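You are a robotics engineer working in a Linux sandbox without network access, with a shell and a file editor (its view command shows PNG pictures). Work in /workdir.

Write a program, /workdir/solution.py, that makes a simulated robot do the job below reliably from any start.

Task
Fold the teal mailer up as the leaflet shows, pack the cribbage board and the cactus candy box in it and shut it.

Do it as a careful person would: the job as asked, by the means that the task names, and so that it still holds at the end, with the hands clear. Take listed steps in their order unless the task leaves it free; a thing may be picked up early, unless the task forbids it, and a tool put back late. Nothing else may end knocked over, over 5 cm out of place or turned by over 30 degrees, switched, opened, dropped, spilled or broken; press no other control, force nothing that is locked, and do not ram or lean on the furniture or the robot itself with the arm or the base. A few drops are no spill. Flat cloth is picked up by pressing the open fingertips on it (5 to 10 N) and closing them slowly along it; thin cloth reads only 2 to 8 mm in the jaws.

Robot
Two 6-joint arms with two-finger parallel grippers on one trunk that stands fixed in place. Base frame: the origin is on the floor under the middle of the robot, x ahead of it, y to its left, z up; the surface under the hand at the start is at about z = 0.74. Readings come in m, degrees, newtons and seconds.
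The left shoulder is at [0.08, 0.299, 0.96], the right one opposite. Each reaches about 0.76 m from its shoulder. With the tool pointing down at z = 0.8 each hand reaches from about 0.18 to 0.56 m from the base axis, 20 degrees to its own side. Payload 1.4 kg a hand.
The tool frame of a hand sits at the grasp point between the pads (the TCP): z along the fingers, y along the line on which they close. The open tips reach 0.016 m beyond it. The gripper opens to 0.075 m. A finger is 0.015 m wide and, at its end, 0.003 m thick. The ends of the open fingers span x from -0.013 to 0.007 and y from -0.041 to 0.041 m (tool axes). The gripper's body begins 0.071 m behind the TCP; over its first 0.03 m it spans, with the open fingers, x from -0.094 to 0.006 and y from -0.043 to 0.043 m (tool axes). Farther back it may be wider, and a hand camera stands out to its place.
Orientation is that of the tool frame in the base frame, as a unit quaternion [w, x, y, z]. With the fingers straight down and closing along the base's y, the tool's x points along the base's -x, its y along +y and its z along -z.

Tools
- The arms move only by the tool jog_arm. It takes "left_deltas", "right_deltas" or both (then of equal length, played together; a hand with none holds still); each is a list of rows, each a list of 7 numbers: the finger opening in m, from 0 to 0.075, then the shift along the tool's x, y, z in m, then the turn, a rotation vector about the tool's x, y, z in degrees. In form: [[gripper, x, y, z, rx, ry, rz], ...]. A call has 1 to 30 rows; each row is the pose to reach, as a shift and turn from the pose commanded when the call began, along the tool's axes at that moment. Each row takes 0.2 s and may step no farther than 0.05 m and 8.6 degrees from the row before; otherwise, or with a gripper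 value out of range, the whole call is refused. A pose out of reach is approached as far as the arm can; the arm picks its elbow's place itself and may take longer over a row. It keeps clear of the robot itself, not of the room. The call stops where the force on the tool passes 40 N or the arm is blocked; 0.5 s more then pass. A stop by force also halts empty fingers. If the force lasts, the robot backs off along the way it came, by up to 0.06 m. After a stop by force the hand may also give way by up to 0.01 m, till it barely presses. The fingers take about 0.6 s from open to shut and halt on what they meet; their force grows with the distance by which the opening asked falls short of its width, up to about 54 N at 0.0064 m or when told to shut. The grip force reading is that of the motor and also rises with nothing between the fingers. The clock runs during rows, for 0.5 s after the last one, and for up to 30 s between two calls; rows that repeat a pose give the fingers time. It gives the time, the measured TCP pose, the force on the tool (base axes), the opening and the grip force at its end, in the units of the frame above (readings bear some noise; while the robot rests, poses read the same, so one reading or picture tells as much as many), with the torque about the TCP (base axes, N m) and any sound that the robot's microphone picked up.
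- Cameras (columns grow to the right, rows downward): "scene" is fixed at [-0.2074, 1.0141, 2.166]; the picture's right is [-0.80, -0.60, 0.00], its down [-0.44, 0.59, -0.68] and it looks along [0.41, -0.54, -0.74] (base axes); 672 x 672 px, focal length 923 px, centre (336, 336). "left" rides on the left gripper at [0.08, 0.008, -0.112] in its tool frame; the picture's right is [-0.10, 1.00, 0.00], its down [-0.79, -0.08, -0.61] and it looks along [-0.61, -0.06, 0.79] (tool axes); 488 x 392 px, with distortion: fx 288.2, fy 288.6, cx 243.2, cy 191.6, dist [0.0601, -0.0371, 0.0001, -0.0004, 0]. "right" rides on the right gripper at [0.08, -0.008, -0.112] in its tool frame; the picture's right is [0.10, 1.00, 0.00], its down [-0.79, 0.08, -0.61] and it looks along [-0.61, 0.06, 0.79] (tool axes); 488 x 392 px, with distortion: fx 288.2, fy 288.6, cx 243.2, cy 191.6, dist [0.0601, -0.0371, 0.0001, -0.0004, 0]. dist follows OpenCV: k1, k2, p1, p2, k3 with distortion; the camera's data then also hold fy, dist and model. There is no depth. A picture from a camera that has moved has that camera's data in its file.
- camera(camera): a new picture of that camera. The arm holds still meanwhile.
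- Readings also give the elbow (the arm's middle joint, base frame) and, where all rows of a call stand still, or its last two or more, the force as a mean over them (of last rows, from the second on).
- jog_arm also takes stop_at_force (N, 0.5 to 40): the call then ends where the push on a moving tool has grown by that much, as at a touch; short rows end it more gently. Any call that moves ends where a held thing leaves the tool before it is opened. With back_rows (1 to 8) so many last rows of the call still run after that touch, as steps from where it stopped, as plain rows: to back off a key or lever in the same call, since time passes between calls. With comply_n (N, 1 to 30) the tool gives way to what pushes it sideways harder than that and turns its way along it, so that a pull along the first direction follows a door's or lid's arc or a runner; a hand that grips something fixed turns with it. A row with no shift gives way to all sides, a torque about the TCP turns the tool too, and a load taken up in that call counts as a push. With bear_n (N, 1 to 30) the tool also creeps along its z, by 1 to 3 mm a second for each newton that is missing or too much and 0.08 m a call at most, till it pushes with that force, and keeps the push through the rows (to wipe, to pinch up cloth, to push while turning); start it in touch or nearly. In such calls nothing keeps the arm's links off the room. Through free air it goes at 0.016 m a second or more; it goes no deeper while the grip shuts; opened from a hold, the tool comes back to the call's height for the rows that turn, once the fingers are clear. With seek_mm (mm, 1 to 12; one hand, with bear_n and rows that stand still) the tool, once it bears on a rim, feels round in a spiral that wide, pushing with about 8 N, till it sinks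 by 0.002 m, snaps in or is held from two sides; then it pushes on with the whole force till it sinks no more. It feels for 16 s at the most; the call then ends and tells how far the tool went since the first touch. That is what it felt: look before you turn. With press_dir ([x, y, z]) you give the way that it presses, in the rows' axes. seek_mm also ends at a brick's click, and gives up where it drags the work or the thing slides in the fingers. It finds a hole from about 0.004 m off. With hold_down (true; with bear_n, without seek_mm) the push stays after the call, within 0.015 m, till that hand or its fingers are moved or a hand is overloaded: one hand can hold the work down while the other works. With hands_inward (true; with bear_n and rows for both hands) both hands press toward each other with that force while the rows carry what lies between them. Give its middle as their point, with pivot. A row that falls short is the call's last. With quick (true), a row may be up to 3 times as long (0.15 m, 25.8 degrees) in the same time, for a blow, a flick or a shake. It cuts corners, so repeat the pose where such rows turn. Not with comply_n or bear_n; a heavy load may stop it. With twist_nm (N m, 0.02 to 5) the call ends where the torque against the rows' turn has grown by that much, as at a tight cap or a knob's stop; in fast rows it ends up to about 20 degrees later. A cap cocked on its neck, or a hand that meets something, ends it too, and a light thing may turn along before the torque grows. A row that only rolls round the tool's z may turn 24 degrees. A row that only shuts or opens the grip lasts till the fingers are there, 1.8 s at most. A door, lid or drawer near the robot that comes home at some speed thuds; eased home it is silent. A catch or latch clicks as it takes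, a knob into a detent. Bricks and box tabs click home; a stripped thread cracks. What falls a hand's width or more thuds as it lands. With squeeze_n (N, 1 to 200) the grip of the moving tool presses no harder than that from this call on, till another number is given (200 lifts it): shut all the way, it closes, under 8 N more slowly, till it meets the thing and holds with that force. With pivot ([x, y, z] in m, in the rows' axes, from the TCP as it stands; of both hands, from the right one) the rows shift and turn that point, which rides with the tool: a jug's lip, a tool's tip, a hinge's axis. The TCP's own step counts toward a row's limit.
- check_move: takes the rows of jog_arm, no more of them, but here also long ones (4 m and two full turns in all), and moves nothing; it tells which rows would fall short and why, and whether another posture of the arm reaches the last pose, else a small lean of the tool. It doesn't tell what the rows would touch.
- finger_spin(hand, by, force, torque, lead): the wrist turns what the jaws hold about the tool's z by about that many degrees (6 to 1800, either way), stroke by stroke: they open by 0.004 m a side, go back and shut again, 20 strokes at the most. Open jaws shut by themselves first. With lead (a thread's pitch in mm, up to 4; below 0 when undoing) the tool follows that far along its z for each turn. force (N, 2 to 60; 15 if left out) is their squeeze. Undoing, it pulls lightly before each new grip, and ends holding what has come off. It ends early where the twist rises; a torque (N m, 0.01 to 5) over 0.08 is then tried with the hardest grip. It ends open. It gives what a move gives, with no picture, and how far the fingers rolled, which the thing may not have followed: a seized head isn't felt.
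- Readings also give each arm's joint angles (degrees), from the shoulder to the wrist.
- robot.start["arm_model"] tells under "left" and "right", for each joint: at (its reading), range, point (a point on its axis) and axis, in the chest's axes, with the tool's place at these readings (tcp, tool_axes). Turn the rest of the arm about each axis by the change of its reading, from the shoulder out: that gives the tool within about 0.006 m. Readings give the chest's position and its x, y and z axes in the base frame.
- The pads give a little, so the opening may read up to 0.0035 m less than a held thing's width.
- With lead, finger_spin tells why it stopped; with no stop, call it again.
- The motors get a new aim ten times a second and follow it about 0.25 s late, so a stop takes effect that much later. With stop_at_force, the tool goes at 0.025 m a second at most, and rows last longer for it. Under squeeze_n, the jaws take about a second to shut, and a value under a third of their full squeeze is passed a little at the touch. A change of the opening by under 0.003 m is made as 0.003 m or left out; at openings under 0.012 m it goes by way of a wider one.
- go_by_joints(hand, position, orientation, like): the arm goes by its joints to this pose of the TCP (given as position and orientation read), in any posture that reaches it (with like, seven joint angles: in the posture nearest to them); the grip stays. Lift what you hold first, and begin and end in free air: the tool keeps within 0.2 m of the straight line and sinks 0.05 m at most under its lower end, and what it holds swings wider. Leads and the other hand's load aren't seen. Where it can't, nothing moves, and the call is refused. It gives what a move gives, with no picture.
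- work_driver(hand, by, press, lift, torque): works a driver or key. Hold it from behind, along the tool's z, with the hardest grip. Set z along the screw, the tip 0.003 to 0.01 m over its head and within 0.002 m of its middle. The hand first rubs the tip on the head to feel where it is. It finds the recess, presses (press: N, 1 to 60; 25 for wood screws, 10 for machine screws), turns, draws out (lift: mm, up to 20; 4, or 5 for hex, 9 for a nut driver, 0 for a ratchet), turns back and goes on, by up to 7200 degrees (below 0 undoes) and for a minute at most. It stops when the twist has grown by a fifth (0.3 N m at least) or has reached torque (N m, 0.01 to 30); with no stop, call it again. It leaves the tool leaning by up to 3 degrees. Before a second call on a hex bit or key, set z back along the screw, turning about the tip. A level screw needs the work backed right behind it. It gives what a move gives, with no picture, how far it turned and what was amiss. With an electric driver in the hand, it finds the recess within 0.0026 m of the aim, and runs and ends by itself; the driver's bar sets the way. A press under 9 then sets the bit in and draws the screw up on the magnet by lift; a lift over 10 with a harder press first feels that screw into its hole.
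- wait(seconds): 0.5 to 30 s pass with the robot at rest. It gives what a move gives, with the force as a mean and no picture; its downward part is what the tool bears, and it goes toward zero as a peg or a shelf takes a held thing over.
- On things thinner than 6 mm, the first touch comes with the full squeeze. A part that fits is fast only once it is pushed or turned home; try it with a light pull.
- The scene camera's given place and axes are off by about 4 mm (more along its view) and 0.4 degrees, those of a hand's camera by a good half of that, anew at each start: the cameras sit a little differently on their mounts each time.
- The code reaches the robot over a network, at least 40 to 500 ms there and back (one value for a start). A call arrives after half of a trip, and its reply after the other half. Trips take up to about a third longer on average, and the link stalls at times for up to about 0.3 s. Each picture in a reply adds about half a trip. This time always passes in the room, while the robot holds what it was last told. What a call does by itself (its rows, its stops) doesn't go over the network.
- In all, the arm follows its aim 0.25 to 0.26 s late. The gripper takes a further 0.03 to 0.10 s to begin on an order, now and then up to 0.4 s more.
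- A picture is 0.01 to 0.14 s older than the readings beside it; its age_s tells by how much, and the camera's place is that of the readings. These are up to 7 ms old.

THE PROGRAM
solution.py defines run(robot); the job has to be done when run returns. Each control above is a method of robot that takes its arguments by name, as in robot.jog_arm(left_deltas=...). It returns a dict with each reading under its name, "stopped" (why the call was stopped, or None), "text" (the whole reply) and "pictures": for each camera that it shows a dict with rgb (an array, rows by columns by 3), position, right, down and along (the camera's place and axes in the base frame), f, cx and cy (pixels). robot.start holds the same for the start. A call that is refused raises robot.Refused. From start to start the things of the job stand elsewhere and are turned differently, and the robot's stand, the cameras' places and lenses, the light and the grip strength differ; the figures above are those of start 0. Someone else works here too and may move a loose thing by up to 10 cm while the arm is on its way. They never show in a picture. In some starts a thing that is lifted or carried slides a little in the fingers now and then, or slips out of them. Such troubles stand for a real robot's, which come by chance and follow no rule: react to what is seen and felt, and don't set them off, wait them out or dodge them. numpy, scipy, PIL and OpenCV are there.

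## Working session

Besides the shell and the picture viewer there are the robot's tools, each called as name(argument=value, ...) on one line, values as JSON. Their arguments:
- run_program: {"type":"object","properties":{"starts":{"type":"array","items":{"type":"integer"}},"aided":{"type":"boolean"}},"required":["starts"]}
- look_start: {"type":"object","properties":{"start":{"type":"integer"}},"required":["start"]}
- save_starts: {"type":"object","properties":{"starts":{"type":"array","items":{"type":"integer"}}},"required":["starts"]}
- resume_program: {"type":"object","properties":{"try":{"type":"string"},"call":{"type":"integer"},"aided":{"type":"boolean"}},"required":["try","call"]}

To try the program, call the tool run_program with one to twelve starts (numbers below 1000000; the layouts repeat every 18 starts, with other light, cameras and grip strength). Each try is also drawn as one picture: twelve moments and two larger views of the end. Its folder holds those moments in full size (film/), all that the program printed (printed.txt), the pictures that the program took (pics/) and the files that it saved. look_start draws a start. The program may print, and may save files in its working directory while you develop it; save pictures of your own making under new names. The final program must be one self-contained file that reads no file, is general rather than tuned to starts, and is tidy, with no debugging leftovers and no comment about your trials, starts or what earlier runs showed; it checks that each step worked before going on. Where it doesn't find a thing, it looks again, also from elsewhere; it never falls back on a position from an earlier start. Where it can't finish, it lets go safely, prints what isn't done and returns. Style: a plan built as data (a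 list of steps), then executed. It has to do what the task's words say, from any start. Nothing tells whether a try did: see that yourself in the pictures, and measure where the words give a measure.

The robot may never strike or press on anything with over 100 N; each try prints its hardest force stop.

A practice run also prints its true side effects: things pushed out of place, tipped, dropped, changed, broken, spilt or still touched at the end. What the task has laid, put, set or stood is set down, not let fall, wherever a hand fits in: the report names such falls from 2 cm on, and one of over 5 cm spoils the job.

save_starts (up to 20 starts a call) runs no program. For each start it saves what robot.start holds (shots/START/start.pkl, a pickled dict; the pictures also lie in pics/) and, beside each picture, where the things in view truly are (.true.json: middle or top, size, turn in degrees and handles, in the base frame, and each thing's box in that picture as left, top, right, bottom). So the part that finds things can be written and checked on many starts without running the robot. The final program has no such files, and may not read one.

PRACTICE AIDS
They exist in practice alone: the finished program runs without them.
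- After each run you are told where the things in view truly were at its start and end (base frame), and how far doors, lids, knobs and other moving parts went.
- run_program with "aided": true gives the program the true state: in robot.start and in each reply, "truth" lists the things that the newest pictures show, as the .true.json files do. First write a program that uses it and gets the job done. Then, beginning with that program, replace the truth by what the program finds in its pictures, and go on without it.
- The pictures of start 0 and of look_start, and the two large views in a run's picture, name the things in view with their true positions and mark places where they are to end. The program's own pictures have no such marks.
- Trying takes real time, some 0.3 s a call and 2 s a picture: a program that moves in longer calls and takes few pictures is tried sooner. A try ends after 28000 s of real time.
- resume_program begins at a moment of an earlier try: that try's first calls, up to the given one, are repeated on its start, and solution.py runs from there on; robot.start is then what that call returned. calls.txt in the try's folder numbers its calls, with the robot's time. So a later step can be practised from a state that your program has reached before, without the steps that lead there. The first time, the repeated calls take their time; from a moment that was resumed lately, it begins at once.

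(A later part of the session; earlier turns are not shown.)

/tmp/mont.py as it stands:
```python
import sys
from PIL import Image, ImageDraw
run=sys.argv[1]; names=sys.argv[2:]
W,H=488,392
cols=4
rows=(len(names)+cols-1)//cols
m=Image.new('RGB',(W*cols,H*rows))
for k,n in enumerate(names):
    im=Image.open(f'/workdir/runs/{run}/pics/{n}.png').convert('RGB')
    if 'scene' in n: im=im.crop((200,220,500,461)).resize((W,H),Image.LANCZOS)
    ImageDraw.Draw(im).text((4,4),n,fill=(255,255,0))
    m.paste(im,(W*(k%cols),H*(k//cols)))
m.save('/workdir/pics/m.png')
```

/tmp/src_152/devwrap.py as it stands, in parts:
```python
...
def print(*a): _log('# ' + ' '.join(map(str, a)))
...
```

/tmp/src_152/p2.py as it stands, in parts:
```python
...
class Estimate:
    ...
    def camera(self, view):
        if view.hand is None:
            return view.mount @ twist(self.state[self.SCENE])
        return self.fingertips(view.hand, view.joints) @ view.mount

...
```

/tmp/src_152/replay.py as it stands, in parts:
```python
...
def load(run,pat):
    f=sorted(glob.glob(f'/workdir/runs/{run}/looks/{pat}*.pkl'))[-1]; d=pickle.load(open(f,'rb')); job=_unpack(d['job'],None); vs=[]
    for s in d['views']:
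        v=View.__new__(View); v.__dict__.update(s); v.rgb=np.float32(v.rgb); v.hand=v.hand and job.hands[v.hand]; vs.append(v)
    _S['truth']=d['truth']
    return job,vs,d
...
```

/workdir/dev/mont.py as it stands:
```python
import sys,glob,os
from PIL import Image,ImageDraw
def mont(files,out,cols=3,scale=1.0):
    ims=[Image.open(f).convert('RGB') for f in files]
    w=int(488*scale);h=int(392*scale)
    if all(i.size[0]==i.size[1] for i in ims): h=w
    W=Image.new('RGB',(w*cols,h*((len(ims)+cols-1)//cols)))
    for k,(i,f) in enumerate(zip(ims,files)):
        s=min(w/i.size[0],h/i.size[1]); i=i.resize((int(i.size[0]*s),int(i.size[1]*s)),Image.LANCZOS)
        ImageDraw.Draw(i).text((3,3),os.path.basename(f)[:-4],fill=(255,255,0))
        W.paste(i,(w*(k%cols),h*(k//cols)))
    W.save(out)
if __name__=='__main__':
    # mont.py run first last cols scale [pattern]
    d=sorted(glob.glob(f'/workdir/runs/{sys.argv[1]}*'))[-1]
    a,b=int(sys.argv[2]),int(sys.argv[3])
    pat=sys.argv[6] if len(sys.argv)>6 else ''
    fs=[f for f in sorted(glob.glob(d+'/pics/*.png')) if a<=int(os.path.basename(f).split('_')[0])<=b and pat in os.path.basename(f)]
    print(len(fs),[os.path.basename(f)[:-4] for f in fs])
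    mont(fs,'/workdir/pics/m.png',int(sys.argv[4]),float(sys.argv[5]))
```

```bash
cd /workdir; cat src/h_adopt.py; cat src/build.py; ls src; sed -n 1,140p src/p1.py
```

```text
_run0 = run
def run(robot):
    _S['log'] = open('log.txt', 'w'); _S['t0'] = _time.time()
    job = _unpack(_pk.load(open(_glob.glob('/workdir/ck2/' + DEV['adopt'] + '*')[0], 'rb')), robot)
    _S['n'] = DEV['n']
    try:
        job.wait(.5)
        for hand in job.hands.values():
            if hand.opening < 5 and hand.opening > 1:
                job.call('jog_arm', **{hand.name + '_deltas': [[.03, 0, 0, z, 0, 0, 0] for z in (0, 0, 0, 0, -.02, -.045, -.07)]})
            job.call('go_by_joints', hand=hand.name, position=job.reading[hand.name + '_position'], orientation=job.reading[hand.name + '_orientation'])
            job.wait(.5)
        for hand in job.hands.values():
            hand.sent, hand.sent_gap, hand.grip = hand.read_pose(), hand.opening, None
            hand.sent = hand.arm.forward(hand.joints() + hand.sag); hand.relax()
        job.view()
        job.estimate.fixed = DEV.get('fixed', ()); job.done -= DEV.get('undo', set()); job.done |= DEV.get('do', set())
        for c, a in _ta().items():
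            if c not in job.estimate.fixed: job.estimate.expect(c, a, 3)
        for c, a in DEV.get('angles', {}).items(): job.estimate.expect(c, a, 3)
        job.estimate.move_box(5, 2, _tp('teal mailer'))
        _log(_state(job) + str(job.done))
        clear_hands(job); job.inspect((job.left, job.right, None), {})
        left = work(job); attempt(clear_hands, job); ckpt(job, 'END')
        _print('not done: ' + left[0].name if left else 'DONE')
    except _Stop: _print('stopped')
    except Exception: _log(_tb.format_exc()); _print(_tb.format_exc()[-600:])
    _print(_state(job))
import sys
s=''.join(open(f'/workdir/src/p{k}.py').read() for k in(1,2,3,4,5))
if sys.argv[1:]:
    s+=open('/workdir/src/devwrap.py').read()
    if len(sys.argv)>2: s+=f'DEV.update({sys.argv[2]})\n'
    if len(sys.argv)>3: s+=open(sys.argv[3]).read()
compile(s,'solution.py','exec'); open('/workdir/solution.py','w').write(s); print(len(s.splitlines()),'lines')
build.py
devwrap.py
dry.py
ed.py
h_adopt.py
h_fix.py
h_pinch.py
h_press.py
h_probe.py
h_tab.py
p1.py
p2.py
p3.py
p4.py
p5.py
replay.py
t_mask.py
t_survey.py
"""Folds a teal mailer, packs a cribbage board and a candy box in it and shuts it.

The job is the list PLAN at the end of the file. Each step has an action and a test of its result; a step is repeated
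until the test holds. The cameras keep one estimate of the mailer's place, its crease angles and the arms' errors.

Lengths are in mm, angles in degrees (joints and the estimate: radians), forces in N. The mailer's frame has its
origin under the middle of the base, x to the right and y toward the lid; a crease is at 0 when flat and at 90 when
shut. A hand's frame is the tool frame moved to the fingertips.
"""
import re
from collections import namedtuple
from copy import deepcopy
from functools import lru_cache
from itertools import takewhile

import cv2
import numpy as np
from scipy.ndimage import map_coordinates
from scipy.optimize import minimize
from scipy.spatial.distance import cdist
from scipy.spatial.transform import Rotation


class Trouble(Exception):
    """Something did not go as planned; the step has to begin again."""


# ------------------------------------------------------------------------------------------------------------- geometry

rad = np.radians
norm = np.linalg.norm
X, Y, Z = np.eye(3)
ROOM = np.eye(4)
TABLE = 740.0


def rot(vector):
    return cv2.Rodrigues(np.asarray(vector, float))[0]


def rotvec(matrix):
    return cv2.Rodrigues(matrix[:3, :3])[0].ravel()


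def turn(axis, degrees):
    return rot(rad(degrees) * axis)


def frame(rotation=ROOM[:3, :3], point=(0, 0, 0)):
    result = ROOM.copy()
    result[:3, :3], result[:3, 3] = rotation, point
    return result


def shift(point):
    return frame(point=point)


def twist(values):
    return frame(rot(values[3:]), values[:3])


def inv(pose):
    return frame(pose[:3, :3].T, -pose[:3, :3].T @ pose[:3, 3])


def apply(pose, points):
    return np.asarray(points, float) @ pose[:3, :3].T + pose[:3, 3]


def unit(vectors):
    return vectors / (norm(vectors, axis=-1, keepdims=True) + 1e-12)


def blend(a, b, t):
    return frame(rot(t * rotvec(b @ inv(a))) @ a[:3, :3], (1 - t) * a[:3, 3] + t * b[:3, 3])


def apart(a, b):
    """Distance and angle between two poses."""
    return np.array([norm(a[:3, 3] - b[:3, 3]), np.degrees(norm(rotvec(b @ inv(a))))])


def wrap(degrees):
    return (degrees + 180) % 360 - 180


def lying(x, y, yaw, z=TABLE):
    return frame(turn(Z, yaw), (x, y, z))


def place_of(pose):
    """x, y and yaw of a pose."""
    return np.array([pose[0, 3], pose[1, 3], np.degrees(np.arctan2(pose[1, 0], pose[0, 0]))])


def block(xs, ys, zs):
    return np.array([(x, y, z) for x in xs for y in ys for z in zs], float)


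def rigid(axes):
    u, _, v = np.linalg.svd(np.array(axes, float).T)
    return u @ v


# ----------------------------------------------------------------------------------------------------------- the mailer

CARD = 3.0
HALF_LENGTH, HALF_WIDTH, WALL = 88.3, 51.5, 63.1
RIM = HALF_WIDTH + WALL
HOLLOW = block((-78, 78), (-46, 46), (CARD, 55))
Panel = namedtuple('Panel', 'parent pivot axis outline normals limits')


def blank_panels():
    """The flat blank as a tree of convex panels, each hinged on its parent."""
    panels = {}

    def add(name, parent, pivot, axis, outline):
        outline = cv2.convexHull(np.float32(outline))[:, 0].astype(float)
        sides = np.roll(outline, -1, 0) - outline
        normals = unit(np.c_[sides[:, 1], -sides[:, 0]])
        panels[name] = Panel(parent, np.r_[pivot, CARD / 2], axis, outline, normals, (outline * normals).sum(1))

    def mirrored(half, signs):
        return np.r_[half, np.array(half) * signs]

    add('base', None, (0, 0), X, mirrored([(HALF_LENGTH, -HALF_WIDTH), (HALF_LENGTH, HALF_WIDTH)], (-1, 1)))
    add('front', 'base', (0, -HALF_WIDTH), -X, mirrored([(85.5, -RIM), (85.5, -HALF_WIDTH)], (-1, 1)))
    add('back', 'base', (0, HALF_WIDTH), X, mirrored([(85.5, HALF_WIDTH), (85.5, RIM)], (-1, 1)))
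    add('lid', 'back', (0, RIM), X, mirrored([(78.1, RIM), (78.1, 214.2)], (-1, 1)))
    add('flap', 'lid', (0, 214), X, mirrored([(72.6, 214), (72.5, 252), (66.4, 265.4), (53, 271.6)], (-1, 1)))
    ear = np.array([(85, 55), (128, 55), (132.4, 58.5), (132.4, 96.8), (107, 111.4), (85, 112.4)])
    wing = np.array([(77.3, 115.6), (97.9, 123.3), (118.5, 141.5), (131.2, 159.8), (131, 189.4), (77.3, 208.2)])
    for side, name in ((-1, 'left '), (1, 'right ')):
        for part, parent, pivot, outline in (
                ('front ear', 'front', 85, ear * (1, -1)),
                ('back ear', 'back', 85, ear),
                ('outer', 'base', HALF_LENGTH, mirrored([(HALF_LENGTH, 53.3), (152.3, 53.1)], (1, -1))),
                ('top', name + 'outer', 151.3, mirrored([(151.3, 48.8), (158.1, 48.8)], (1, -1))),
```

```bash
cd /workdir; cat > solution.py <<'E'
def run(robot):
    s = robot.start
    print({k: v for k, v in s.items() if k.startswith('left') or k in ('time', 'stopped', 'heard')})
    for c in ('left', 'right', 'scene'):
        r = robot.camera(camera=c)
    for t in r.get('truth', []):
        print(str(t)[:300])
E
cat src/devwrap.py | head -80
```

```text
# ======================================================================================== DEV WRAPPER (never in the final)
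import os as _os, pickle as _pk, sys as _sys, glob as _glob, time as _time, traceback as _tb, copy as _copy
np.set_printoptions(precision=1, suppress=True, linewidth=220)
DEV = dict(stop=None, verbose=True, views=True, hook=None)
_S = dict(truth={}, n=0, shown={}, log=None, M=None, nview=0)
_TN = {'front': 'front wall', 'back': 'back wall', 'lid': 'lid', 'flap': 'tuck flap'}
for _s in ('left ', 'right '):
    _TN.update({_s + a: _s + b for a, b in (('front ear', 'front ear'), ('back ear', 'back ear'), ('outer', 'outer wall'),
                                            ('top', 'wall top'), ('inner', 'inner wall'), ('wing', 'lid wing'))})
_SH = {c: ''.join(w[0] for w in c.split()) if ' ' in c else c[:2] for c in CREASES}
def _f(v, k=0): return '[' + ' '.join(f'{a:.{k}f}' for a in v) + ']'
def _log(t):
    _S['log'].write(t + '\n'); _S['log'].flush()
def _ta(): return {c: _S['truth']['teal mailer ' + n]['now'] for c, n in _TN.items() if 'teal mailer ' + n in _S['truth']}
def _tp(n):
    t = _S['truth'].get(n)
    return None if t is None else np.r_[1000 * np.array(t['centre'][:2]), t['yaw']]
def _state(job):
    t = _tp('teal mailer'); o = 'box' + _f(place_of(job.box))
    if t is not None:
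        d = place_of(job.box) - t; d[2] = wrap(2 * d[2]) / 2; o += ' err' + _f(d)
    ta = _ta()
    return o + ' ' + ' '.join(f"{_SH[c]}={a:.0f}" + (f"({ta[c]:.0f})" if c in ta and abs(ta[c] - a) > 2.5 else '') for c, a in job.angles.items() if abs(a) > 2 or abs(ta.get(c, 0)) > 2)
def _caller():
    f = _sys._getframe(2)
    while f.f_code.co_name in ('go', 'play', 'send', 'call', '_send', '_call', 'follow', 'travel', 'look', '_look', 'run', '<genexpr>', '<listcomp>', 'view', '_view', '_inspect', 'inspect', '<lambda>'): f = f.f_back
    return f'{f.f_code.co_name}:{f.f_lineno}'
_call0, _send0, _view0, _take0, _insp0, _item0, _best0, _fit0 = Job.call, Job.send, Job.view, Job.take_in, Job.inspect, Job.find_item, Job.best_place, Job.fit
def _call(job, tool, **k):
    _S['n'] += 1; t0 = _time.time()
    r = _call0(job, tool, **k)
    if tool == 'check_move':
        _S['tc'] = _S.get('tc', 0) + _time.time() - t0
        if 'every row is in reach' not in r['text']: _log('    CHECK ' + r['text'][:300])
        if not _S.get('ck1'): _S['ck1'] = 1; _log('    CHECK1 ' + str({a: str(b)[:80] for a, b in r.items()})[:600])
        return r
    was = _tp('mailer leaflet')
    for t in r.get('truth', []): _S['truth'][t['name']] = t
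    if any(t['name'] == 'mailer leaflet' for t in r.get('truth', [])):
        if was is not None and abs(_tp('mailer leaflet') - was).max() > 1: _log(f"    LEAFLET {_f(_tp('mailer leaflet') - was)} between {_S.get('lf')} and {_S['n']}")
        _S['lf'] = _S['n']
    ex = {a: b for a, b in r.items() if not a.startswith(('left_', 'right_', 'chest')) and a not in ('text', 'time', 'truth', 'pictures') and b and 'joints allow' not in a and 'stops so far' not in a}
    if ex: _log(f"    ! {str(ex)[:260]}")
    return r
def _send(job, *plans):
    rec = {}
    for hand, rows, learn in plans:
        q = hand.joints(); qs = []
        for pose, _ in [(hand.sent, 0)] + rows: q = hand.arm.solve(pose, q)[0]; qs.append(q)
        rec[hand] = dict(side=hand.side, n=_S['n'], cmd=np.array(qs), q0=hand.joints(), target=hand.target, heading=hand.heading, sag=hand.sag, snag=hand.snag, learn=learn, force=hand.force, grip=bool(hand.grip), load=bool(hand.load), who=_caller())
    try:
        _send0(job, *plans)
        with open('moves.pkl', 'ab') as f:
            for hand, r in rec.items(): _pk.dump(dict(r, q=hand.joints(), n1=_S['n'], F=job.reading[hand.name + '_wrist_force'], T=job.reading[hand.name + '_torque']), f)
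    finally:
        o = f"  {_S['n']} {_caller()}"
        for hand, _, _ in plans:
            p = hand.point(hand.contact); e = p - apply(hand.goal(), hand.contact)
            o += f" |{hand.name[0]}{_f(p)} e{_f(e)} F{_f(job.box[:3, :3].T @ job.reading[hand.name + '_wrist_force'])}"
            if rec[hand]['load']: o += f" top{max(p[2, 3] for p, _ in [r for h, rs, _ in plans if h is hand for r in rs]) - TABLE:.0f}"
            if hand.opening > 1 or hand.gap: o += f" g{hand.opening:.1f}/{job.reading[hand.name + '_finger_force']:.0f}"
            if hand.joint_margin(hand.joints()) < 3: o += ' Q' + _f(np.degrees(hand.joints()))
        t = _tp('teal mailer')
        if t is not None:
            t = np.r_[t, _S['truth']['teal mailer']['tilt']]
            if _S['M'] is None or (abs(t - _S['M']) > 2.5).any(): o += ' M' + _f(t); _S['M'] = t
        ch = {c: a for c, a in _ta().items() if abs(a - _S['shown'].get(c, 0)) > 2.5}; _S['shown'].update(ch)
        _log(o + ' ' + ' '.join(f'{_SH[c]}={a:.0f}' for c, a in ch.items()))
def _view(job, hand=None, reply=None):
    v = _view0(job, hand, reply); v.n = _S['n']; return v
def _dump(job, kind, views, **k):
    if not DEV['views']: return
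    _S['nview'] += 1; vs = []
    for v in views:
        v = _copy.copy(v); v.rgb = np.uint8(v.rgb); v.hand = v.hand and v.hand.side; vs.append(v.__dict__)
    _os.makedirs('looks', exist_ok=True)
    with open(f"looks/{_S['n']:03d}_{kind}.pkl", 'wb') as f: _pk.dump(dict(job=_pack(job), views=vs, truth=dict(_S['truth']), **k), f)
def _fit(job, views, est):
```

resume_program(try="152_start229", call=931, aided=true)

```text
start 229: the program ran to its end; ended at 967 s after 3 calls; force stops 1, the hardest at 40 N; side effects: prize box flap is still touched; picture: runs/153_start229/film.png
truly, at the start (base frame, m): teal mailer middle [0.426, -0.079, 0.741], turned -61.0 degrees; cribbage board middle [0.692, 0.246, 0.748], turned -132.0 degrees; cactus candy box middle [0.417, -0.363, 0.749], turned 53.0 degrees; teal mailer right front ear middle [0.407, -0.213, 0.741], turned to -0.0 degrees (shut 90.0, open 0.0); teal mailer left inner wall middle [0.335, 0.086, 0.741], turned to -0.0 degrees (shut 90.0, open 0.0); teal mailer right inner wall middle [0.518, -0.245, 0.741], turned to -0.0 degrees (shut 90.0, open 0.0)
truly, at the end (base frame, m): teal mailer middle [0.368, 0.051, 0.741], turned -93.0 degrees; cribbage board middle [0.371, 0.045, 0.751], turned 88.0 degrees; teal mailer inside top [0.372, 0.051, 0.743], turned -93.0 degrees; cactus candy box middle [0.368, 0.052, 0.769], turned 88.0 degrees; teal mailer tuck flap middle [0.432, 0.049, 0.931], turned to -1.2 degrees (shut 90.0, open 0.0); teal mailer lid middle [0.424, 0.049, 0.854], turned to -4.7 degrees (shut 90.0, open 0.0); teal mailer left lid wing middle [0.405, 0.126, 0.856], turned to 91.3 degrees (shut 90.0, open 0.0); teal mailer right lid wing middle [0.398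, -0.027, 0.856], turned to 89.0 degrees (shut 90.0, open 0.0); teal mailer left wall top middle [0.371, 0.137, 0.804], turned to 94.6 degrees (shut 90.0, open 0.0); teal mailer back wall middle [0.419, 0.049, 0.773], turned to 89.4 degrees (shut 90.0, open 0.0); teal mailer left inner wall middle [0.371, 0.133, 0.773], turned to 84.7 degrees (shut 90.0, open 0.0); teal mailer left outer wall middle [0.371, 0.14, 0.773], turned to 89.6 degrees (shut 90.0, open 0.0); teal mailer right wall top middle [0.364, -0.034, 0.805], turned to 90.3 degrees (shut 90.0, open 0.0); teal mailer front wall middle [0.316, 0.054, 0.773], turned to 90.7 degrees (shut 90.0, open 0.0); teal mailer right back ear middle [0.393, -0.035, 0.772], turned to 89.4 degrees (shut 90.0, open 0.0); teal mailer right inner wall middle [0.364, -0.03, 0.774], turned to 89.1 degrees (shut 90.0, open 0.0)
truly, parts that move: teal mailer right front ear turns from 90 (shut) to 0 (open) degrees: -0 at the start, -6.5 to 157.5 on the way, 89.5 at the end; teal mailer left inner wall turns from 90 (shut) to 0 (open) degrees: -0 at the start, -0.1 to 109 on the way, 84.7 at the end; teal mailer right inner wall turns from 90 (shut) to 0 (open) degrees: -0 at the start, -0.1 to 109.8 on the way, 89.1 at the end; teal mailer left wall top turns from 90 (shut) to 0 (open) degrees: -0 at the start, -0.1 to 99.3 on the way, 94.6 at the end; teal mailer left back ear turns from 90 (shut) to 0 (open) degrees: 0 at the start, -5.1 to 151.4 on the way, 89.4 at the end; teal mailer left outer wall turns from 90 (shut) to 0 (open) degrees: -0 at the start, -0 to 90.4 on the way, 89.6 at the end; teal mailer left lid wing turns from 90 (shut) to 0 (open) degrees: 0 at the start, -0.4 to 154.1 on the way, 91.3 at the end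; teal mailer left front ear turns from 90 (shut) to 0 (open) degrees: -0 at the start, -6.5 to 154.2 on the way, 89.5 at the end
8.0, 'tilt': 0, 'foot_top_z': [0.76, 0.779]}
{'name': 'teal mailer tuck flap', 'centre': [0.432, 0.049, 0.931], 'handles': [[0.434, 0.048, 0.951]], 'moves': 'turns', 'axis': [-0.04, -1.0, 0.0], 'pivot': [0.429, 0.049, 0.904], 'now': -1.2, 'shut_open': [90.0, 0.0]}
{'name': 'teal mailer lid', 'centre': [0.424, 0.049, 0.854], 'moves': 'turns', 'axis': [-0.04, -1.0, 0.0], 'pivot': [0.42, 0.049, 0.804], 'now': -4.7, 'shut_open': [90.0, 0.0]}
{'name': 'teal mailer left lid wing', 'centre': [0.405, 0.126, 0.856], 'handles': [[0.383, 0.127, 0.868]], 'moves': 'turns', 'axis': [0.09, 0.0, 1.0], 'pivot': [0.428, 0.126, 0.853], 'now': 91.3, 'shut_open': [90.0, 0.0]}
{'name': 'teal mailer right lid wing', 'centre': [0.398, -0.027, 0.856], 'handles': [[0.376, -0.027, 0.868]], 'moves': 'turns', 'axis': [-0.09, 0.0, -1.0], 'pivot': [0.421, -0.028, 0.853], 'now': 89.0, 'shut_open': [90.0, 0.0]}
{'name': 'teal mailer left wall top', 'centre': [0.371, 0.137, 0.804], 'moves': 'turns', 'axis': [1.0, -0.04, 0.0], 'pivot': [0.372, 0.14, 0.804], 'now': 94.6, 'shut_open': [90.0, 0.0]}
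{'name': 'teal mailer back wall', 'centre': [0.419, 0.049, 0.773], 'moves': 'turns', 'axis': [-0.04, -1.0, 0.0], 'pivot': [0.419, 0.049, 0.741], 'now': 89.4, 'shut_open': [90.0, 0.0]}
{'name': 'teal mailer left inner wall', 'centre': [0.371, 0.133, 0.773], 'handles': [[0.371, 0.132, 0.75]], 'moves': 'turns', 'axis': [1.0, -0.04, 0.0], 'pivot': [0.371, 0.133, 0.804], 'now': 84.7, 'shut_open': [90.0, 0.0]}
{'name': 'teal mailer left outer wall', 'centre': [0.371, 0.14, 0.773], 'moves': 'turns', 'axis': [1.0, -0.04, 0.0], 'pivot': [0.371, 0.14, 0.741], 'now': 89.6, 'shut_open': [90.0, 0.0]}
{'name': 'teal mailer right wall top', 'centre': [0.364, -0.034, 0.805], 'moves': 'turns', 'axis': [-1.0, 0.04, 0.0], 'pivot': [0.364, -0.037, 0.804], 'now': 90.3, 'shut_open': [90.0, 0.0]}
{'name': 'teal mailer front wall', 'centre': [0.316, 0.054, 0.773], 'moves': 'turns', 'axis': [0.04, 1.0, 0.0], 'pivot': [0.316, 0.054, 0.742], 'now': 90.7, 'shut_open': [90.0, 0.0]}
{'name': 'teal mailer right back ear', 'centre': [0.393, -0.035, 0.772], 'handles': [[0.376, -0.034, 0.768]], 'moves': 'turns', 'axis': [-0.01, 0.0, -1.0], 'pivot': [0.415, -0.036, 0.774], 'now': 89.4, 'shut_open': [90.0, 0.0]}
{'name': 'teal mailer right inner wall', 'centre': [0.364, -0.03, 0.774], 'handles': [[0.364, -0.029, 0.75]], 'moves': 'turns', 'axis': [-1.0, 0.04, 0.0], 'pivot': [0.364, -0.03, 0.805], 'now': 89.1, 'shut_open': [90.0, 0.0]}
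```

```bash
cd /workdir; python3 src/build.py; head -c 900 runs/153_start229/printed.txt; echo; ls runs/153_start229/pics; python3 /tmp/mont.py 153_start229 $(ls runs/153_start229/pics/*.png | xargs -n1 basename | sed 's/.png//' | tail -3)
```

```text
2396 lines
{'stopped': None, 'time': 966.4, 'left_position': [0.422, 0.0677, 0.9923], 'left_orientation': [0.249, 0.699, 0.67, 0.013], 'left_wrist_force': [-0.3, 0.3, 6.6], 'left_mean force': [0.06, 1.15, 5.17], 'left_torque': [0.05, -0.01, -0.01], 'left_finger_gap': 0.0, 'left_finger_force': 43.7, 'left_joint angles': [36.2, 13.7, 0.0, 90.0, 47.6, 86.5, -55.4], 'left_elbow': [0.1269, 0.251, 1.2158], "left joints allow a turn about the tool's z of": [60.0, -180.0]}
{'name': 'teal mailer', 'centre': [0.368, 0.051, 0.741], 'size': [0.176, 0.103, 0.003], 'yaw': -93.0, 'tilt': 0, 'foot_top_z': [0.74, 0.743]}
{'name': 'cribbage board', 'centre': [0.371, 0.045, 0.751], 'size': [0.115, 0.042, 0.017], 'yaw': 88.0, 'tilt': 0, 'foot_top_z': [0.743, 0.76]}
{'name': 'teal mailer inside', 'top': [0.372, 0.051, 0.743], 'size': [0.132, 0.076], 'yaw': -93.0}
{'name': 'cactus candy box', 'centre': [0.368, 0.052, 0.
990_left.json
990_left.png
991_right.json
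991_right.png
992_scene.json
992_scene.png
```

View /workdir/pics/m.png

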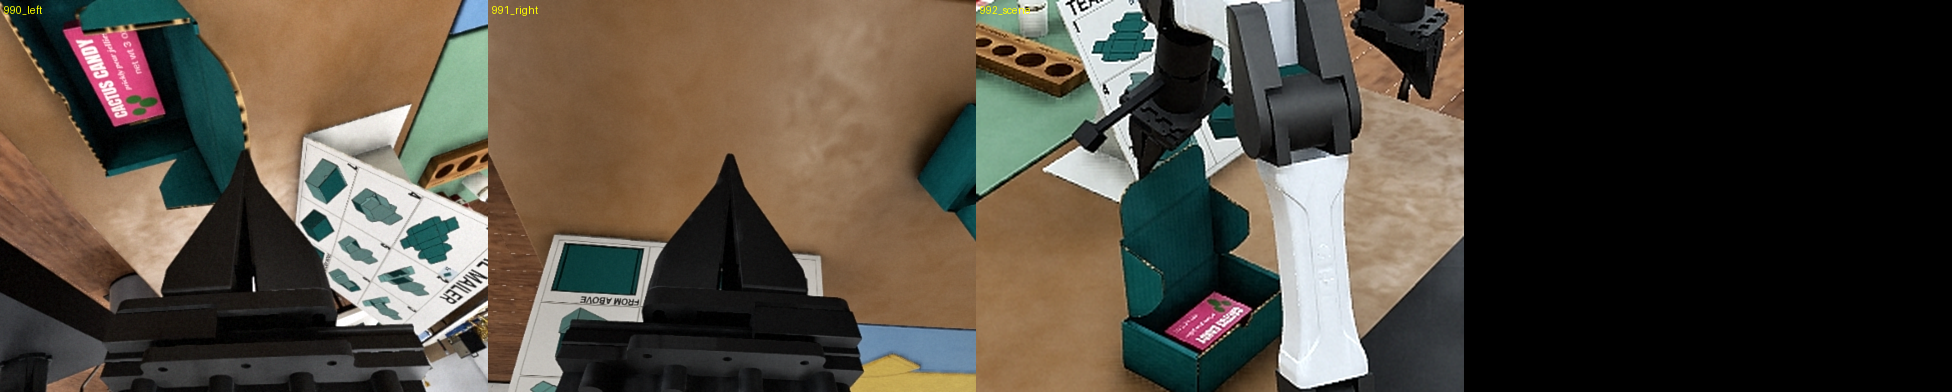

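```bash
cd /workdir; python3 - <<'E'
import json
for r,n in (('152','978_left'),('153','990_left'),('152','996_left')):
    d=json.load(open(f'/workdir/runs/{r}_start229/pics/{n}.json'))
    print(n,{k:d[k] for k in ('position','along','right')})
E
cat src/p2.py | sed -n 120,335p
```

```text
978_left {'position': [0.3501, 0.1953, 1.0822], 'along': [0.2249, -0.845, -0.485], 'right': [0.8822, -0.0348, 0.4696]}
990_left {'position': [0.3985, 0.179, 1.0676], 'along': [0.1601, -0.8387, -0.5206], 'right': [0.916, -0.0703, 0.395]}
996_left {'position': [0.3535, 0.2139, 1.0842], 'along': [0.2674, -0.8195, -0.5069], 'right': [0.9061, 0.035, 0.4215]}

def consensus(jacobian, offsets, tolerance, random, count=300):
    """The unknowns, each of unit spread, that put most edge points on one of their offsets."""
    u, s, v = np.linalg.svd(jacobian, full_matrices=False)
    size = int(np.clip((s > 2 * tolerance).sum(), 1, 16))
    basis = u[:, :size] * s[:size]
    guesses, spreads = np.zeros((count, size)), np.tile(np.eye(size), (count, 1, 1))
    found = np.flatnonzero(offsets.min(1) < 500)
    for _ in range(2 * size + 8):
        pick = random.choice(found, count)
        gain = np.einsum('nij,nj->ni', spreads, basis[pick])
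        variance = (gain * basis[pick]).sum(1, keepdims=True) + tolerance ** 2
        error = offsets[pick] - (guesses * basis[pick]).sum(1, keepdims=True)
        choice = (error ** 2 / variance / 2 - random.gumbel(size=error.shape)).argmin(1)
        error = np.take_along_axis(error, choice[:, None], 1)
        weight = gain / variance * (error ** 2 < 9 * variance)
        guesses += weight * error
        spreads -= weight[:, :, None] * gain[:, None]
    misses = abs(offsets[found] - (guesses @ basis[found].T)[..., None]).min(2)
    scores = np.exp(-(misses / tolerance) ** 2 / 2).sum(1) - .7 * (guesses ** 2).sum(1)
    return v[:size].T @ guesses[scores.argmax()]


class Matcher:
    """Scores places of a shape by the pixels of its colour that it covers, less the other pixels that it covers.

    Its `flanks` may lie in the shade, so other pixels do not count against them.
    """

    def __init__(self, views, cameras, masks, shape, flanks=(), height=TABLE, scale=2):
        self.views, self.cameras, self.masks = views, cameras, masks
        self.shape, self.flanks, self.height, self.scale = shape, flanks, height, scale
        self.votes = [cv2.resize(np.float32(2 * mask - 1) * ~view.hidden, tuple(map(int, view.size // scale)),
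                                 interpolation=cv2.INTER_AREA) for view, mask in zip(views, masks)]

    def cover(self, place):
        """The score, and the number of pixels in sight, of the shape at x, y, yaw."""
        total = np.zeros(2)
        for view, camera, votes in zip(self.views, self.cameras, self.votes):
            pose = inv(camera) @ lying(*place, self.height)
            shape, flanks = (view.paint(pose, pieces, self.scale) > 0 for pieces in (self.shape, self.flanks))
            under = votes[shape | flanks & (votes > 0)]
            total += under.sum(), np.count_nonzero(under)
        return total

    def seeds(self, random, count):
        """Random places at which the colour shows on the table."""
        points = np.concatenate([
            view.on_plane(camera, np.argwhere(mask & view.table & ~view.hidden)[:, ::-1], self.height + 10)
            for view, camera, mask in zip(self.views, self.cameras, self.masks)])
        return np.c_[random.choice(points[:, :2], count), random.uniform(-180, 180, count)] if len(points) else []

    def best(self, random, places, spread, brood, rounds=9):
        """The best place near any of `places`, by ever finer random search from the best of each heading."""
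        scored = [(self.cover(place)[0], *place) for place in places]
        for k in range(rounds):
            leaders = {wrap(entry[3]) // 24: entry for entry in sorted(scored)}
            parents = np.array(sorted(leaders.values(), reverse=True)[:max(1, 10 - 2 * k)])[:, 1:]
            trials = random.choice(parents, brood) + random.normal(0, spread, (brood, 3)) * .7 ** k
            scored += [(self.cover(place)[0], *place) for place in trials]
        return np.array(max(scored)[1:])


# --------------------------------------------------------------------------------------------------------- the estimate

class Estimate:
    """Kalman filter on the arms' errors, the mailer's place, its creases and the scene camera's error.

    An arm's error is: joint offsets, a twist at the hand, a twist at the shoulder, and a twist that fades as it moves.
    """
    ARMS = {-1: slice(0, 24), 1: slice(24, 48)}
    BOX, ANGLES, SCENE = slice(48, 54), slice(54, 70), slice(70, 76)
    PLAY = np.r_[1, 1, 1, rad([.2] * 3)]

    def __init__(self):
        arm = np.r_[rad([1.5, 2, 2, 3, 3, 3]), 3, 3, 3, rad([.4, .4, 1]), 12, 12, 12, rad([.3, .7, .3]), self.PLAY]
        self.state = np.zeros(76)
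        self.state[50] = TABLE
        self.fixed = self.unsure = ()
        self.calibrated = {None}
        self.cov = np.diag(np.r_[arm, arm, 5, 5, 2, rad([.1, .1, 1] + [.2] * 16), 3, 3, 6, rad([.3] * 3)] ** 2)

    def copy(self):
        return deepcopy(self)

    @property
    def box(self):
        values = self.state[self.BOX]
        return frame(rot(values[5] * Z) @ rot([*values[3:5], 0]), values[:3])

    @property
    def angles(self):
        return dict(zip(CREASES, np.degrees(self.state[self.ANGLES])))

    def expect(self, crease, angle, doubt):
        """Sets a crease's angle. With a wide doubt, the crease counts as unsure till the step ends."""
        self.unsure += (crease,) * (doubt > 20)
        index = self.ANGLES.start + CREASES.index(crease)
        self.cov[index], self.cov[:, index] = 0, 0
        self.state[index], self.cov[index, index] = rad(angle), rad(doubt) ** 2

    def fix(self, crease, angle):
        """Notes that a crease is locked."""
        self.expect(crease, angle, 1)
        self.fixed += (crease,)

    def move_box(self, mm, degrees, place=None):
        """Allows for an unseen slide of the mailer, to `place` if that is given."""
        if place is not None:
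            self.state[[48, 49, 53]] = *place[:2], rad(place[2])
        self.cov[[48, 49, 53], [48, 49, 53]] += mm ** 2, mm ** 2, rad(degrees) ** 2

    def shaken(self):
        """A copy that allows for the small slides and bends which any touch may bring."""
        other, up = self.copy(), [crease for crease, angle in self.angles.items() if angle > 20]
        other.move_box(3, 1.5)
        doubts = [.2 if crease in self.fixed else 6 if crease in up else 3 * any(rides_on(crease, wall) for wall in up)
                  for crease in CREASES]
        other.cov[self.ANGLES, self.ANGLES] += np.diag(rad(doubts) ** 2)
        return other

    def move_arm(self, side, travel):
        kept = .98 * np.exp(-travel / rad(60))
        part = slice(self.ARMS[side].start + 18, self.ARMS[side].stop)
        self.state[part] *= kept
        self.cov[part] *= kept
        self.cov[:, part] *= kept
        self.cov[part, part] += np.diag(self.PLAY ** 2 * (1 - kept ** 2))

    def fingertips(self, hand, q):
        error = self.state[self.ARMS[hand.side]]
        shoulder = shift(hand.arm.points[0])
        return (shoulder @ twist(error[12:18]) @ inv(shoulder) @ hand.arm.forward(q + error[:6])
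                @ twist(error[6:12] + error[18:]))

    def camera(self, view):
        if view.hand is None:
            return view.mount @ twist(self.state[self.SCENE])
        return self.fingertips(view.hand, view.joints) @ view.mount

    def camera_jacobian(self, view):
        jacobian, back = np.zeros((6, len(self.state))), inv(self.camera(view))
        part = self.SCENE if view.hand is None else self.ARMS[view.hand.side]
        for index in range(part.start, part.stop):
            self.state[index] += 1e-5
            step = back @ self.camera(view)
            self.state[index] -= 1e-5
            jacobian[:, index] = np.r_[step[:3, 3], step[2, 1], step[0, 2], step[1, 0]] / 1e-5
        return jacobian

    def outline(self, view):
        """Where teal should end in a picture: pixels, their outward normals, and how those move with the state."""
        camera, box, angles = self.camera(view), self.box, self.angles
        eye, owner, crease = camera[:3, 3], OUTLINE[:, 0].astype(int), OUTLINE[:, 5] > 0
        frames = np.array([box @ panel_frame(angles, name) for name in PANELS])
        axes, origins = frames[owner, :3, :3], frames[owner, :3, 3]
        facing = np.sign(((eye - origins) * axes[..., 2]).sum(1) - CARD / 2)
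        points = np.einsum('kij,kj->ki', axes, np.c_[OUTLINE[:, 1:3], CARD / 2 * (1 + facing * ~crease)]) + origins
        outward = np.einsum('kij,kj->ki', axes[..., :2], OUTLINE[:, 3:5])
        across = unit(np.cross(np.cross(axes[..., 2], outward), points - eye))
        across *= np.sign((across * outward).sum(1, keepdims=True))
        points += across * CARD / 2 * crease[:, None]
        local, side = apply(inv(camera), points), across @ camera[:3, :3]
        pixels, normals = view.pixels(local), unit(side[:, :2])
        gradient = across * view.focal[0] / np.maximum(local[:, 2:] * norm(side[:, :2], axis=1, keepdims=True), 1)

        rays = points + 3 * across / norm(gradient, axis=1, keepdims=True) - eye
        behind = np.full(len(points), np.inf)
        for k, panel in enumerate(PANELS.values()):
            start, ways = apply(inv(frames[k]), eye), rays @ frames[k, :3, :3]
            for face in (0, CARD):
                t = (face - start[2]) / (ways[:, 2] + 1e-9)
                hits = (t > 0) & (owner != k) & (outside(panel, start + t[:, None] * ways) < 0)
                behind[hits] = np.minimum(behind, (t - 1) * norm(rays, axis=1))[hits]
        cut_shows = (-CARD * facing * (gradient * axes[..., 2]).sum(1) > 1.5) & ~crease
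        usable = np.isinf(behind) | cut_shows & (behind > 4)
        usable &= (local[:, 2] > 30) & (abs((unit(points - eye) * axes[..., 2]).sum(1)) > .15)
        usable &= ((pixels > 6) & (pixels < view.size - 7)).all(1)
        usable[usable] = ~view.hidden[tuple(np.round(pixels[usable]).astype(int).T[::-1])]

        points, gradient = points[usable], gradient[usable]
        wrench = np.c_[gradient @ camera[:3, :3], np.cross(points - eye, gradient) @ camera[:3, :3]]
        jacobian = -wrench @ self.camera_jacobian(view)
        jacobian[:, self.BOX] = np.c_[gradient, np.cross(points - box[:3, 3], gradient) @ box[:3, :3]]
        for k, name in enumerate(CREASES):
            pivot, axis = apply(frames[k + 1], PANELS[name].pivot), frames[k + 1, :3, :3] @ PANELS[name].axis
            jacobian[:, self.ANGLES.start + k] = RIDES[owner[usable], k] * (np.cross(points - pivot, gradient) @ axis)
        return pixels[usable], normals[usable], jacobian

    def fitted(self, view, random):
        """The estimate after a picture, with the numbers of outline points that were found and that were due."""
        new, info, root = self.copy(), np.linalg.inv(self.cov), np.linalg.cholesky(self.cov)
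        for cap in (50, 25, 10, 4, 2.5, 2):
            pixels, normals, jacobian = new.outline(view)
            if len(pixels) < 10:
                return self, 0, len(pixels)
            spread = norm(jacobian @ root, axis=1)
            if cap > 10 and 6 * spread.max() < cap:
                continue
            offsets = teal_edges(view, pixels, normals, np.clip(3.5 * spread, 2, cap))
            if (offsets.min(1) < 500).sum() < 10:
                return self, 0, len(pixels)
            home, step, tolerance = self.state - new.state, np.zeros(len(info)), max(cap / 15, .8)
            if cap >= 10:
                step = home + root @ consensus(jacobian @ root, offsets - (jacobian @ home)[:, None], tolerance, random)
            for slack in (2, 1.4, 1):
                nearest = abs(offsets - (jacobian @ step)[:, None]).argmin(1)
                chosen = offsets[np.arange(len(offsets)), nearest]
                misses = chosen - jacobian @ step
                weights = (abs(misses) < 20) / (1 + (misses / slack / tolerance) ** 2) ** 2 / max(1, tolerance) ** 2
                normal = info + jacobian.T @ (jacobian * weights[:, None])
                step = np.linalg.solve(normal, jacobian.T @ (weights * chosen) + info @ home)
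            new.state += step
        cov = np.linalg.inv(normal)
        new.cov = (cov + cov.T) / 2
        return new, int((abs(misses) < 1.2).sum()), len(pixels)
```

```bash
cd /workdir; sed -n 80,200p src/devwrap.py; cat src/replay.py | head -50
```

```text
def _fit(job, views, est):
    r = _fit0(job, views, est); _S['fit'] = r[1:]; _S.setdefault('fits', []).append(r); return r
def _take(job, *views):
    before = [h.point() for h in job.hands.values()]
    if len(views) == 1: _dump(job, 'look', views)
    ok = _take0(job, *views)
    d = ' '.join(h.name[0] + _f(h.point() - b) for h, b in zip(job.hands.values(), before) if any(v.hand is h for v in views))
    _log(f"  {_S['n']} LOOK {''.join(v.hand.name[0] if v.hand else 's' for v in views)} {'' if ok else 'BAD '}{_S['fit'][0]:.0f}/{_S['fit'][1]:.0f} {d} {_state(job)}")
    return ok
def _inspect(job, hands, *outs):
    _S['fits'] = []; seen = []
    def v(job, hand=None, reply=None):
        seen.append(_view(job, hand, reply))
        if len(seen) == len(hands): _dump(job, 'inspect', seen, outcomes=outs)
        return seen[-1]
    Job.view = v
    try: _insp0(job, hands, *outs)
    finally:
        Job.view = _view
        _log('    inspect ' + ' | '.join(' '.join(f'{_SH[c]}{b[0]:.0f}>{r[0].angles[c]:.0f}' for c, b in o.items()) + f' {r[1]:.0f}/{r[2]:.0f}' for o, r in zip(outs, _S['fits'])))
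def _item(job, item, views, floor=TABLE):
    _dump(job, 'item' + item.name[1], views[-12:], name=item.name, floor=floor)
    ok = _item0(job, item, views, floor); t = _tp('cribbage board' if 'board' in item.name else 'cactus candy box')
    o = f"  {_S['n']} ITEM {item.name[:5]} {len(views)}v " + (_f(item.place) if ok else 'NOT FOUND')
    if t is not None:
        d = (item.place if ok else 0) - t; d[2] = wrap(2 * d[2]) / 2; o += ' err' + _f(d)
    _log(o); return ok
def _best(job, usual, stages, supports=()):
    p = _best0(job, usual, stages, supports)
    if _caller().split(':')[0] != 'pinch_place': _log(f'    place {_f(p)} usual {usual} strain {job.strain(lying(*p), stages):.2f}')
    return p
Job.call, Job.send, Job.view, Job.take_in, Job.inspect, Job.find_item, Job.best_place, Job.fit = _call, _send, _view, _take, _inspect, _item, _best, _fit
_release0 = release
def release(job, stages, *a):
    if not (job.left.grip or job.right.grip): _log(f'    free strain {job.strain(job.box, stages):.2f}')
    _release0(job, stages, *a)
def _pack(job):
    h = {s: {k: (tuple(v) if k == 'grip' and v else (v[0].name, v[1]) if k == 'load' and v else v) for k, v in hand.__dict__.items() if k not in ('job', 'arm')} for s, hand in job.hands.items()}
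    return _copy.deepcopy(dict(hands=h, arms={s: hand.arm.__dict__ for s, hand in job.hands.items()}, est=job.estimate.__dict__, room=job.room.__dict__, done=job.done, n=_S['n'], truth=_S['truth'],
                items={n: {k: v for k, v in i.__dict__.items() if k != 'colour'} for n, i in job.items.items()},
                reading={k: v for k, v in job.reading.items() if k not in ('pictures', 'arm_model', 'truth')}))
def _unpack(d, robot):
    class R: start = _pk.load(open('/workdir/shots/0/start.pkl', 'rb'))
    job = Job(R); job.robot = robot; job.reading = d['reading']; job.done = d['done']
    job.estimate.__dict__.update(d['est']); job.room.__dict__.update(d['room'])
    for n, i in d['items'].items(): job.items[n].__dict__.update(i)
    for s, h in d['hands'].items():
        hand = job.hands[s]; hand.__dict__.update(h); hand.arm.__dict__.update(d['arms'][s])
        if hand.grip: hand.grip = Grip(*hand.grip)
        if hand.load: hand.load = job.items[hand.load[0]], hand.load[1]
    _S['n'] = d['n']; _S['truth'] = d['truth']
    return job
def _key(r): return np.r_[r['time'], r['left_joint angles'], r['right_joint angles']]
class _Stop(BaseException): pass
def ckpt(job, name):
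    _os.makedirs('/workdir/ck2', exist_ok=True)
    with open(f"/workdir/ck2/{job.reading['time']:08.1f}_{_os.getpid()}_{int(_time.time())}.pkl", 'wb') as f: _pk.dump(_pack(job), f)
    _log(f"== {name} | call {_S['n']} t={job.reading['time']:.0f} real={_time.time() - _S['t0']:.0f} cpu={_time.process_time():.0f} chk={_S.get('tc', 0):.0f} | {_state(job)}")
def _wrap(step):
    def action(job):
        ckpt(job, step.name)
        if DEV['stop'] and DEV['stop'] in step.name: raise _Stop
        try: step.action(job)
        except Trouble as t:
            _log(f'  TROUBLE {t}')
            _S['troubles'] = _S.get('troubles', 0) + 1
            if _S['troubles'] >= DEV.get('halt', 99): raise _Stop
            raise
    return step._replace(action=action)
PLAN = [_wrap(s) for s in PLAN]
_print = print
def print(*a): _log('# ' + ' '.join(map(str, a)))
def run(robot):
    _S['log'] = open('log.txt', 'w'); _S['t0'] = _time.time()
    if robot.start['time'] > 1:
        t = robot.start['time']; fs = [f for f in _glob.glob('/workdir/ck2/*.pkl') if abs(float(_os.path.basename(f).split('_')[0]) - t) < 3]
        ds = [_pk.load(open(f, 'rb')) for f in sorted(fs, key=_os.path.getmtime)]
        d = min(ds, key=lambda d: abs(_key(d['reading']) - _key(robot.start)).sum())
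        _log(f"resumed at {d['n']} mismatch {abs(_key(d['reading']) - _key(robot.start)).sum():.1f}"); job = _unpack(d, robot)
    else:
        job = Job(robot)
        for t in robot.start.get('truth', []): _S['truth'][t['name']] = t
    try:
        if DEV['hook']: DEV['hook'](job); ckpt(job, 'hook done')
        else:
            left = work(job); attempt(clear_hands, job); ckpt(job, 'END')
            _print('not done: ' + left[0].name if left else 'DONE')
    except _Stop: _print('stopped')
    except Exception: _log(_tb.format_exc()); _print(_tb.format_exc()[-600:])
    _print(_state(job))
import os,sys,glob,pickle
os.environ['OMP_NUM_THREADS']='1'
exec(compile(''.join(open(f'/workdir/src/p{k}.py').read() for k in(1,2,3,4,5)),'/workdir/solution.py','exec'))
_src=open('/workdir/src/devwrap.py').read()
exec(_src.replace('Job.call, Job.send, Job.view, Job.take_in, Job.inspect, Job.find_item, Job.best_place, Job.fit = _call','_ = _call').replace('_print = print\ndef print','def _p'))
def load(run,pat):
    f=sorted(glob.glob(f'/workdir/runs/{run}/looks/{pat}*.pkl'))[-1]; d=pickle.load(open(f,'rb')); job=_unpack(d['job'],None); vs=[]
    for s in d['views']:
        v=View.__new__(View); v.__dict__.update(s); v.rgb=np.float32(v.rgb); v.hand=v.hand and job.hands[v.hand]; vs.append(v)
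    _S['truth']=d['truth']
    return job,vs,d
def draw(view,est=None,mask=None,scale=1):
    im=np.clip(255*(view.rgb/255)**.8,0,255).astype(np.uint8); im[view.hidden]=im[view.hidden]//2+(40,0,0)
    if mask is not None: im[mask]=(0,255,0)
    im=cv2.resize(im,None,fx=scale,fy=scale,interpolation=cv2.INTER_CUBIC)
    if est is not None:
        for p in est.outline(view)[0]: cv2.circle(im,tuple(np.round((p+.5)*scale-.5).astype(int).tolist()),1 if scale>1 else 0,(255,255,0),-1)
    return im
def show(ims,cols=3,h=None):
    h=h or min(i.shape[0] for i in ims); ims=[cv2.resize(i,(i.shape[1]*h//i.shape[0],h),interpolation=cv2.INTER_AREA) for i in ims]
    rows=[np.hstack(ims[k:k+cols]) for k in range(0,len(ims),cols)]; w=max(r.shape[1] for r in rows)
    cv2.imwrite('/workdir/pics/m.png',np.vstack([np.pad(r,((0,0),(0,w-r.shape[1]),(0,0))) for r in rows])[...,::-1])
```

```bash
cd /workdir; sed -n 215,316p src/p1.py; cat /tmp/pk.py; ls ck2 | tail -3; ls runs | grep -E '^(14[0-9]|15[01])_' | tr '\n' ' '
```

```text
SHELF = block((-140, 160), (-450, 450), (818, 893))


class Arm:
    """Kinematics of one arm, up to its fingertips."""
    JOINTS = [0, 1, 3, 4, 5, 6]
    WEIGHT = np.array([1, 1, 1, 200, 200, 200])
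    STRAIGHTEST_ELBOW = rad(15)

    def __init__(self, start, name):
        model = start['arm_model'][name]
        chest = frame(rigid(start['chest axes']), 1000 * np.array(start['chest position']))
        self.zero = rad(model['at'])[self.JOINTS]
        self.low, self.high = rad(model['range'])[self.JOINTS].T
        self.low[2] = self.STRAIGHTEST_ELBOW
        self.points = apply(chest, 1000 * np.array(model['point'])[self.JOINTS])
        self.axes = unit(np.array(model['axis'])[self.JOINTS]) @ chest[:3, :3].T
        self.tip = chest @ frame(rigid(model['tool_axes']), 1000 * np.array(model['tcp'])) @ TIP

    def chain(self, q):
        """The fingertips' pose, and a point and the axis of each joint."""
        pose, points, axes = ROOM, [], []
        for point, axis, angle in zip(self.points, self.axes, q - self.zero):
            points.append(apply(pose, point))
            axes.append(pose[:3, :3] @ axis)
            swing = rot(axis * angle)
            pose = pose @ frame(swing, point - swing @ point)
        return pose @ self.tip, np.array(points), np.array(axes)

    def forward(self, q):
        return self.chain(q)[0]

    def jacobian(self, q, at=(0, 0, 0)):
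        pose, points, axes = self.chain(q)
        return pose, np.r_[np.cross(axes, apply(pose, at) - points).T, axes.T]

    def solve(self, goal, q=None):
        """Joint angles for a pose, and by how much they miss it."""
        if q is None:
            wrist = apply(goal, -186 * Z) - self.points[0]
            q = np.r_[np.arctan2(wrist[1], wrist[0]) * self.axes[0, 2], rad([35, 90, 50, 90, 0])]
        for _ in range(30):
            pose, jacobian = self.jacobian(q)
            error = np.r_[goal[:3, 3] - pose[:3, 3], rotvec(goal @ inv(pose))] * self.WEIGHT
            jacobian *= self.WEIGHT[:, None]
            step = np.linalg.solve(jacobian.T @ jacobian + 10 * np.eye(6), jacobian.T @ error)
            last, q = q, np.clip(q + step * min(1, .4 / (abs(step).max() + 1e-12)), self.low, self.high)
            if abs(q - last).max() < 1e-4:
                break
        return q, norm(error)

    def links(self, q):
        """Upper arm, forearm and wrist as balls: rows of x, y, z, radius."""
        _, p, axes = self.chain(q)
        up = unit(np.cross(axes[2], p[3] - p[2]))
        motor = axes[4] * np.sign(axes[4] @ (p[4] - p[5]))
        rods = ((p[1], p[2], 45, 8), (p[2] - 50 * up, p[3], 40, 9), (p[3] - 15 * axes[3], p[3] + 15 * axes[3], 42, 2),
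                (p[4] + 15 * motor, p[4] + 35 * motor, 40, 2))
        return np.concatenate([np.insert(np.linspace(a, b, count), 3, radius, 1) for a, b, radius, count in rods])


def hand_shape(side, gap):
    """Fingers, rail, body and camera as convex pieces in the hand's frame."""
    sections = ((0, -7, 3), (-25, -20, 6), (-50, -48, 13), (-72, -92, 26), (-86, -92, 26))
    pieces = [np.concatenate([block((x, 7), (way * gap / 2, way * (gap / 2 + thick)), [z]) for z, x, thick in pair])
              for way in (-1, 1) for pair in zip(sections, sections[1:])]
    ring = 32 * np.exp(1j * np.arange(8) * np.pi / 4)
    body = np.array([(p.real - 44, p.imag, z) for p in ring for z in (-100, -215)])
    y = -8 * side
    return pieces + [block((-94, 6), (-43, 43), (-87, -108)), body, block((-20, 80), (y - 5, y + 5), (-130, -140)),
                     block((66, 98), (y - 15, y + 15), (-122, -152))]


@lru_cache(None)
def hand_cloud(side, gap):
    """Points all over the hand, about 12 mm apart."""
    points = np.concatenate([(piece[:, None] * t + piece * (1 - t)).reshape(-1, 3)
                             for t in (0, .5, .33, .17) for piece in hand_shape(side, gap)])
    return points[np.unique(np.round(points / 16), axis=0, return_index=True)[1]]


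def aim(camera, lean_x=0, lean_y=0):
    """A hand's orientation: fingers down, its camera toward that azimuth, its top leaning toward +x and +y."""
    return rot(rad([-lean_y, lean_x, 0])) @ turn(Z, camera) @ np.diag([1., -1, -1])


def put(point, orientation, spot=(0, 0, 0)):
    """The hand's pose that has its `spot` at `point`."""
    return frame(orientation, point) @ shift(-np.asarray(spot, float))


def drawn_back(pose, distance):
    return pose @ shift(-distance * Z)


def corner(orientation, direction):
    """The spot of the shut fingertips that leads in a direction."""
    return np.clip(orientation.T @ direction / .15, -1, 1) * (7, 3, 0)


def touch(point, orientation, direction):
    return put(point, orientation, corner(orientation, direction))
import sys,pickle,glob
sys.path.insert(0,'/workdir'); import solution as S, numpy as np
S._S['log']=open('/dev/null','w')
for ck in ('000618.6_22345','000705.0_22341'):
  job=S._unpack(pickle.load(open(glob.glob('/workdir/ck2/'+ck+'*')[0],'rb')),None)
  print('front',job.room.front,'stand',job.room.stand)
  for berth in 0,15:
    job.room.berth=berth
    for hand in job.hands.values():
        way_in=np.array([(205,-35,35),(195,-35,85),(160,-35,100),(0,-13,90)])*(hand.side,1,1)
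        st=[[(hand,S.put(p+12*S.Z,hand.aim(180,0,-9)),S.NO_FORCE)] for p in (*way_in,0*S.Z)]
        print(berth,hand.name,[(p,round(job.strain(S.lying(*p),st),2)) for p in ((315,42,-73),(350,20,-90),(340,30,-90),(345,30,-82),(345,30,-98),(330,30,-90),(380,30,-90))],S._best0(job,(350,20,-90),st))
001515.6_16545_1798373636.pkl
001539.8_21337_1798378956.pkl
001568.8_17849_1798377318.pkl
140_start122 141_start206 141_start207 141_start208 141_start209 141_start210 141_start211 141_start212 141_start213 141_start214 141_start215 141_start216 141_start217 142_start208 142_start217 143_start208 144_start208 145_start208 146_start208 147_start208 148_start114 149_start134 150_start152 151_start116 
```

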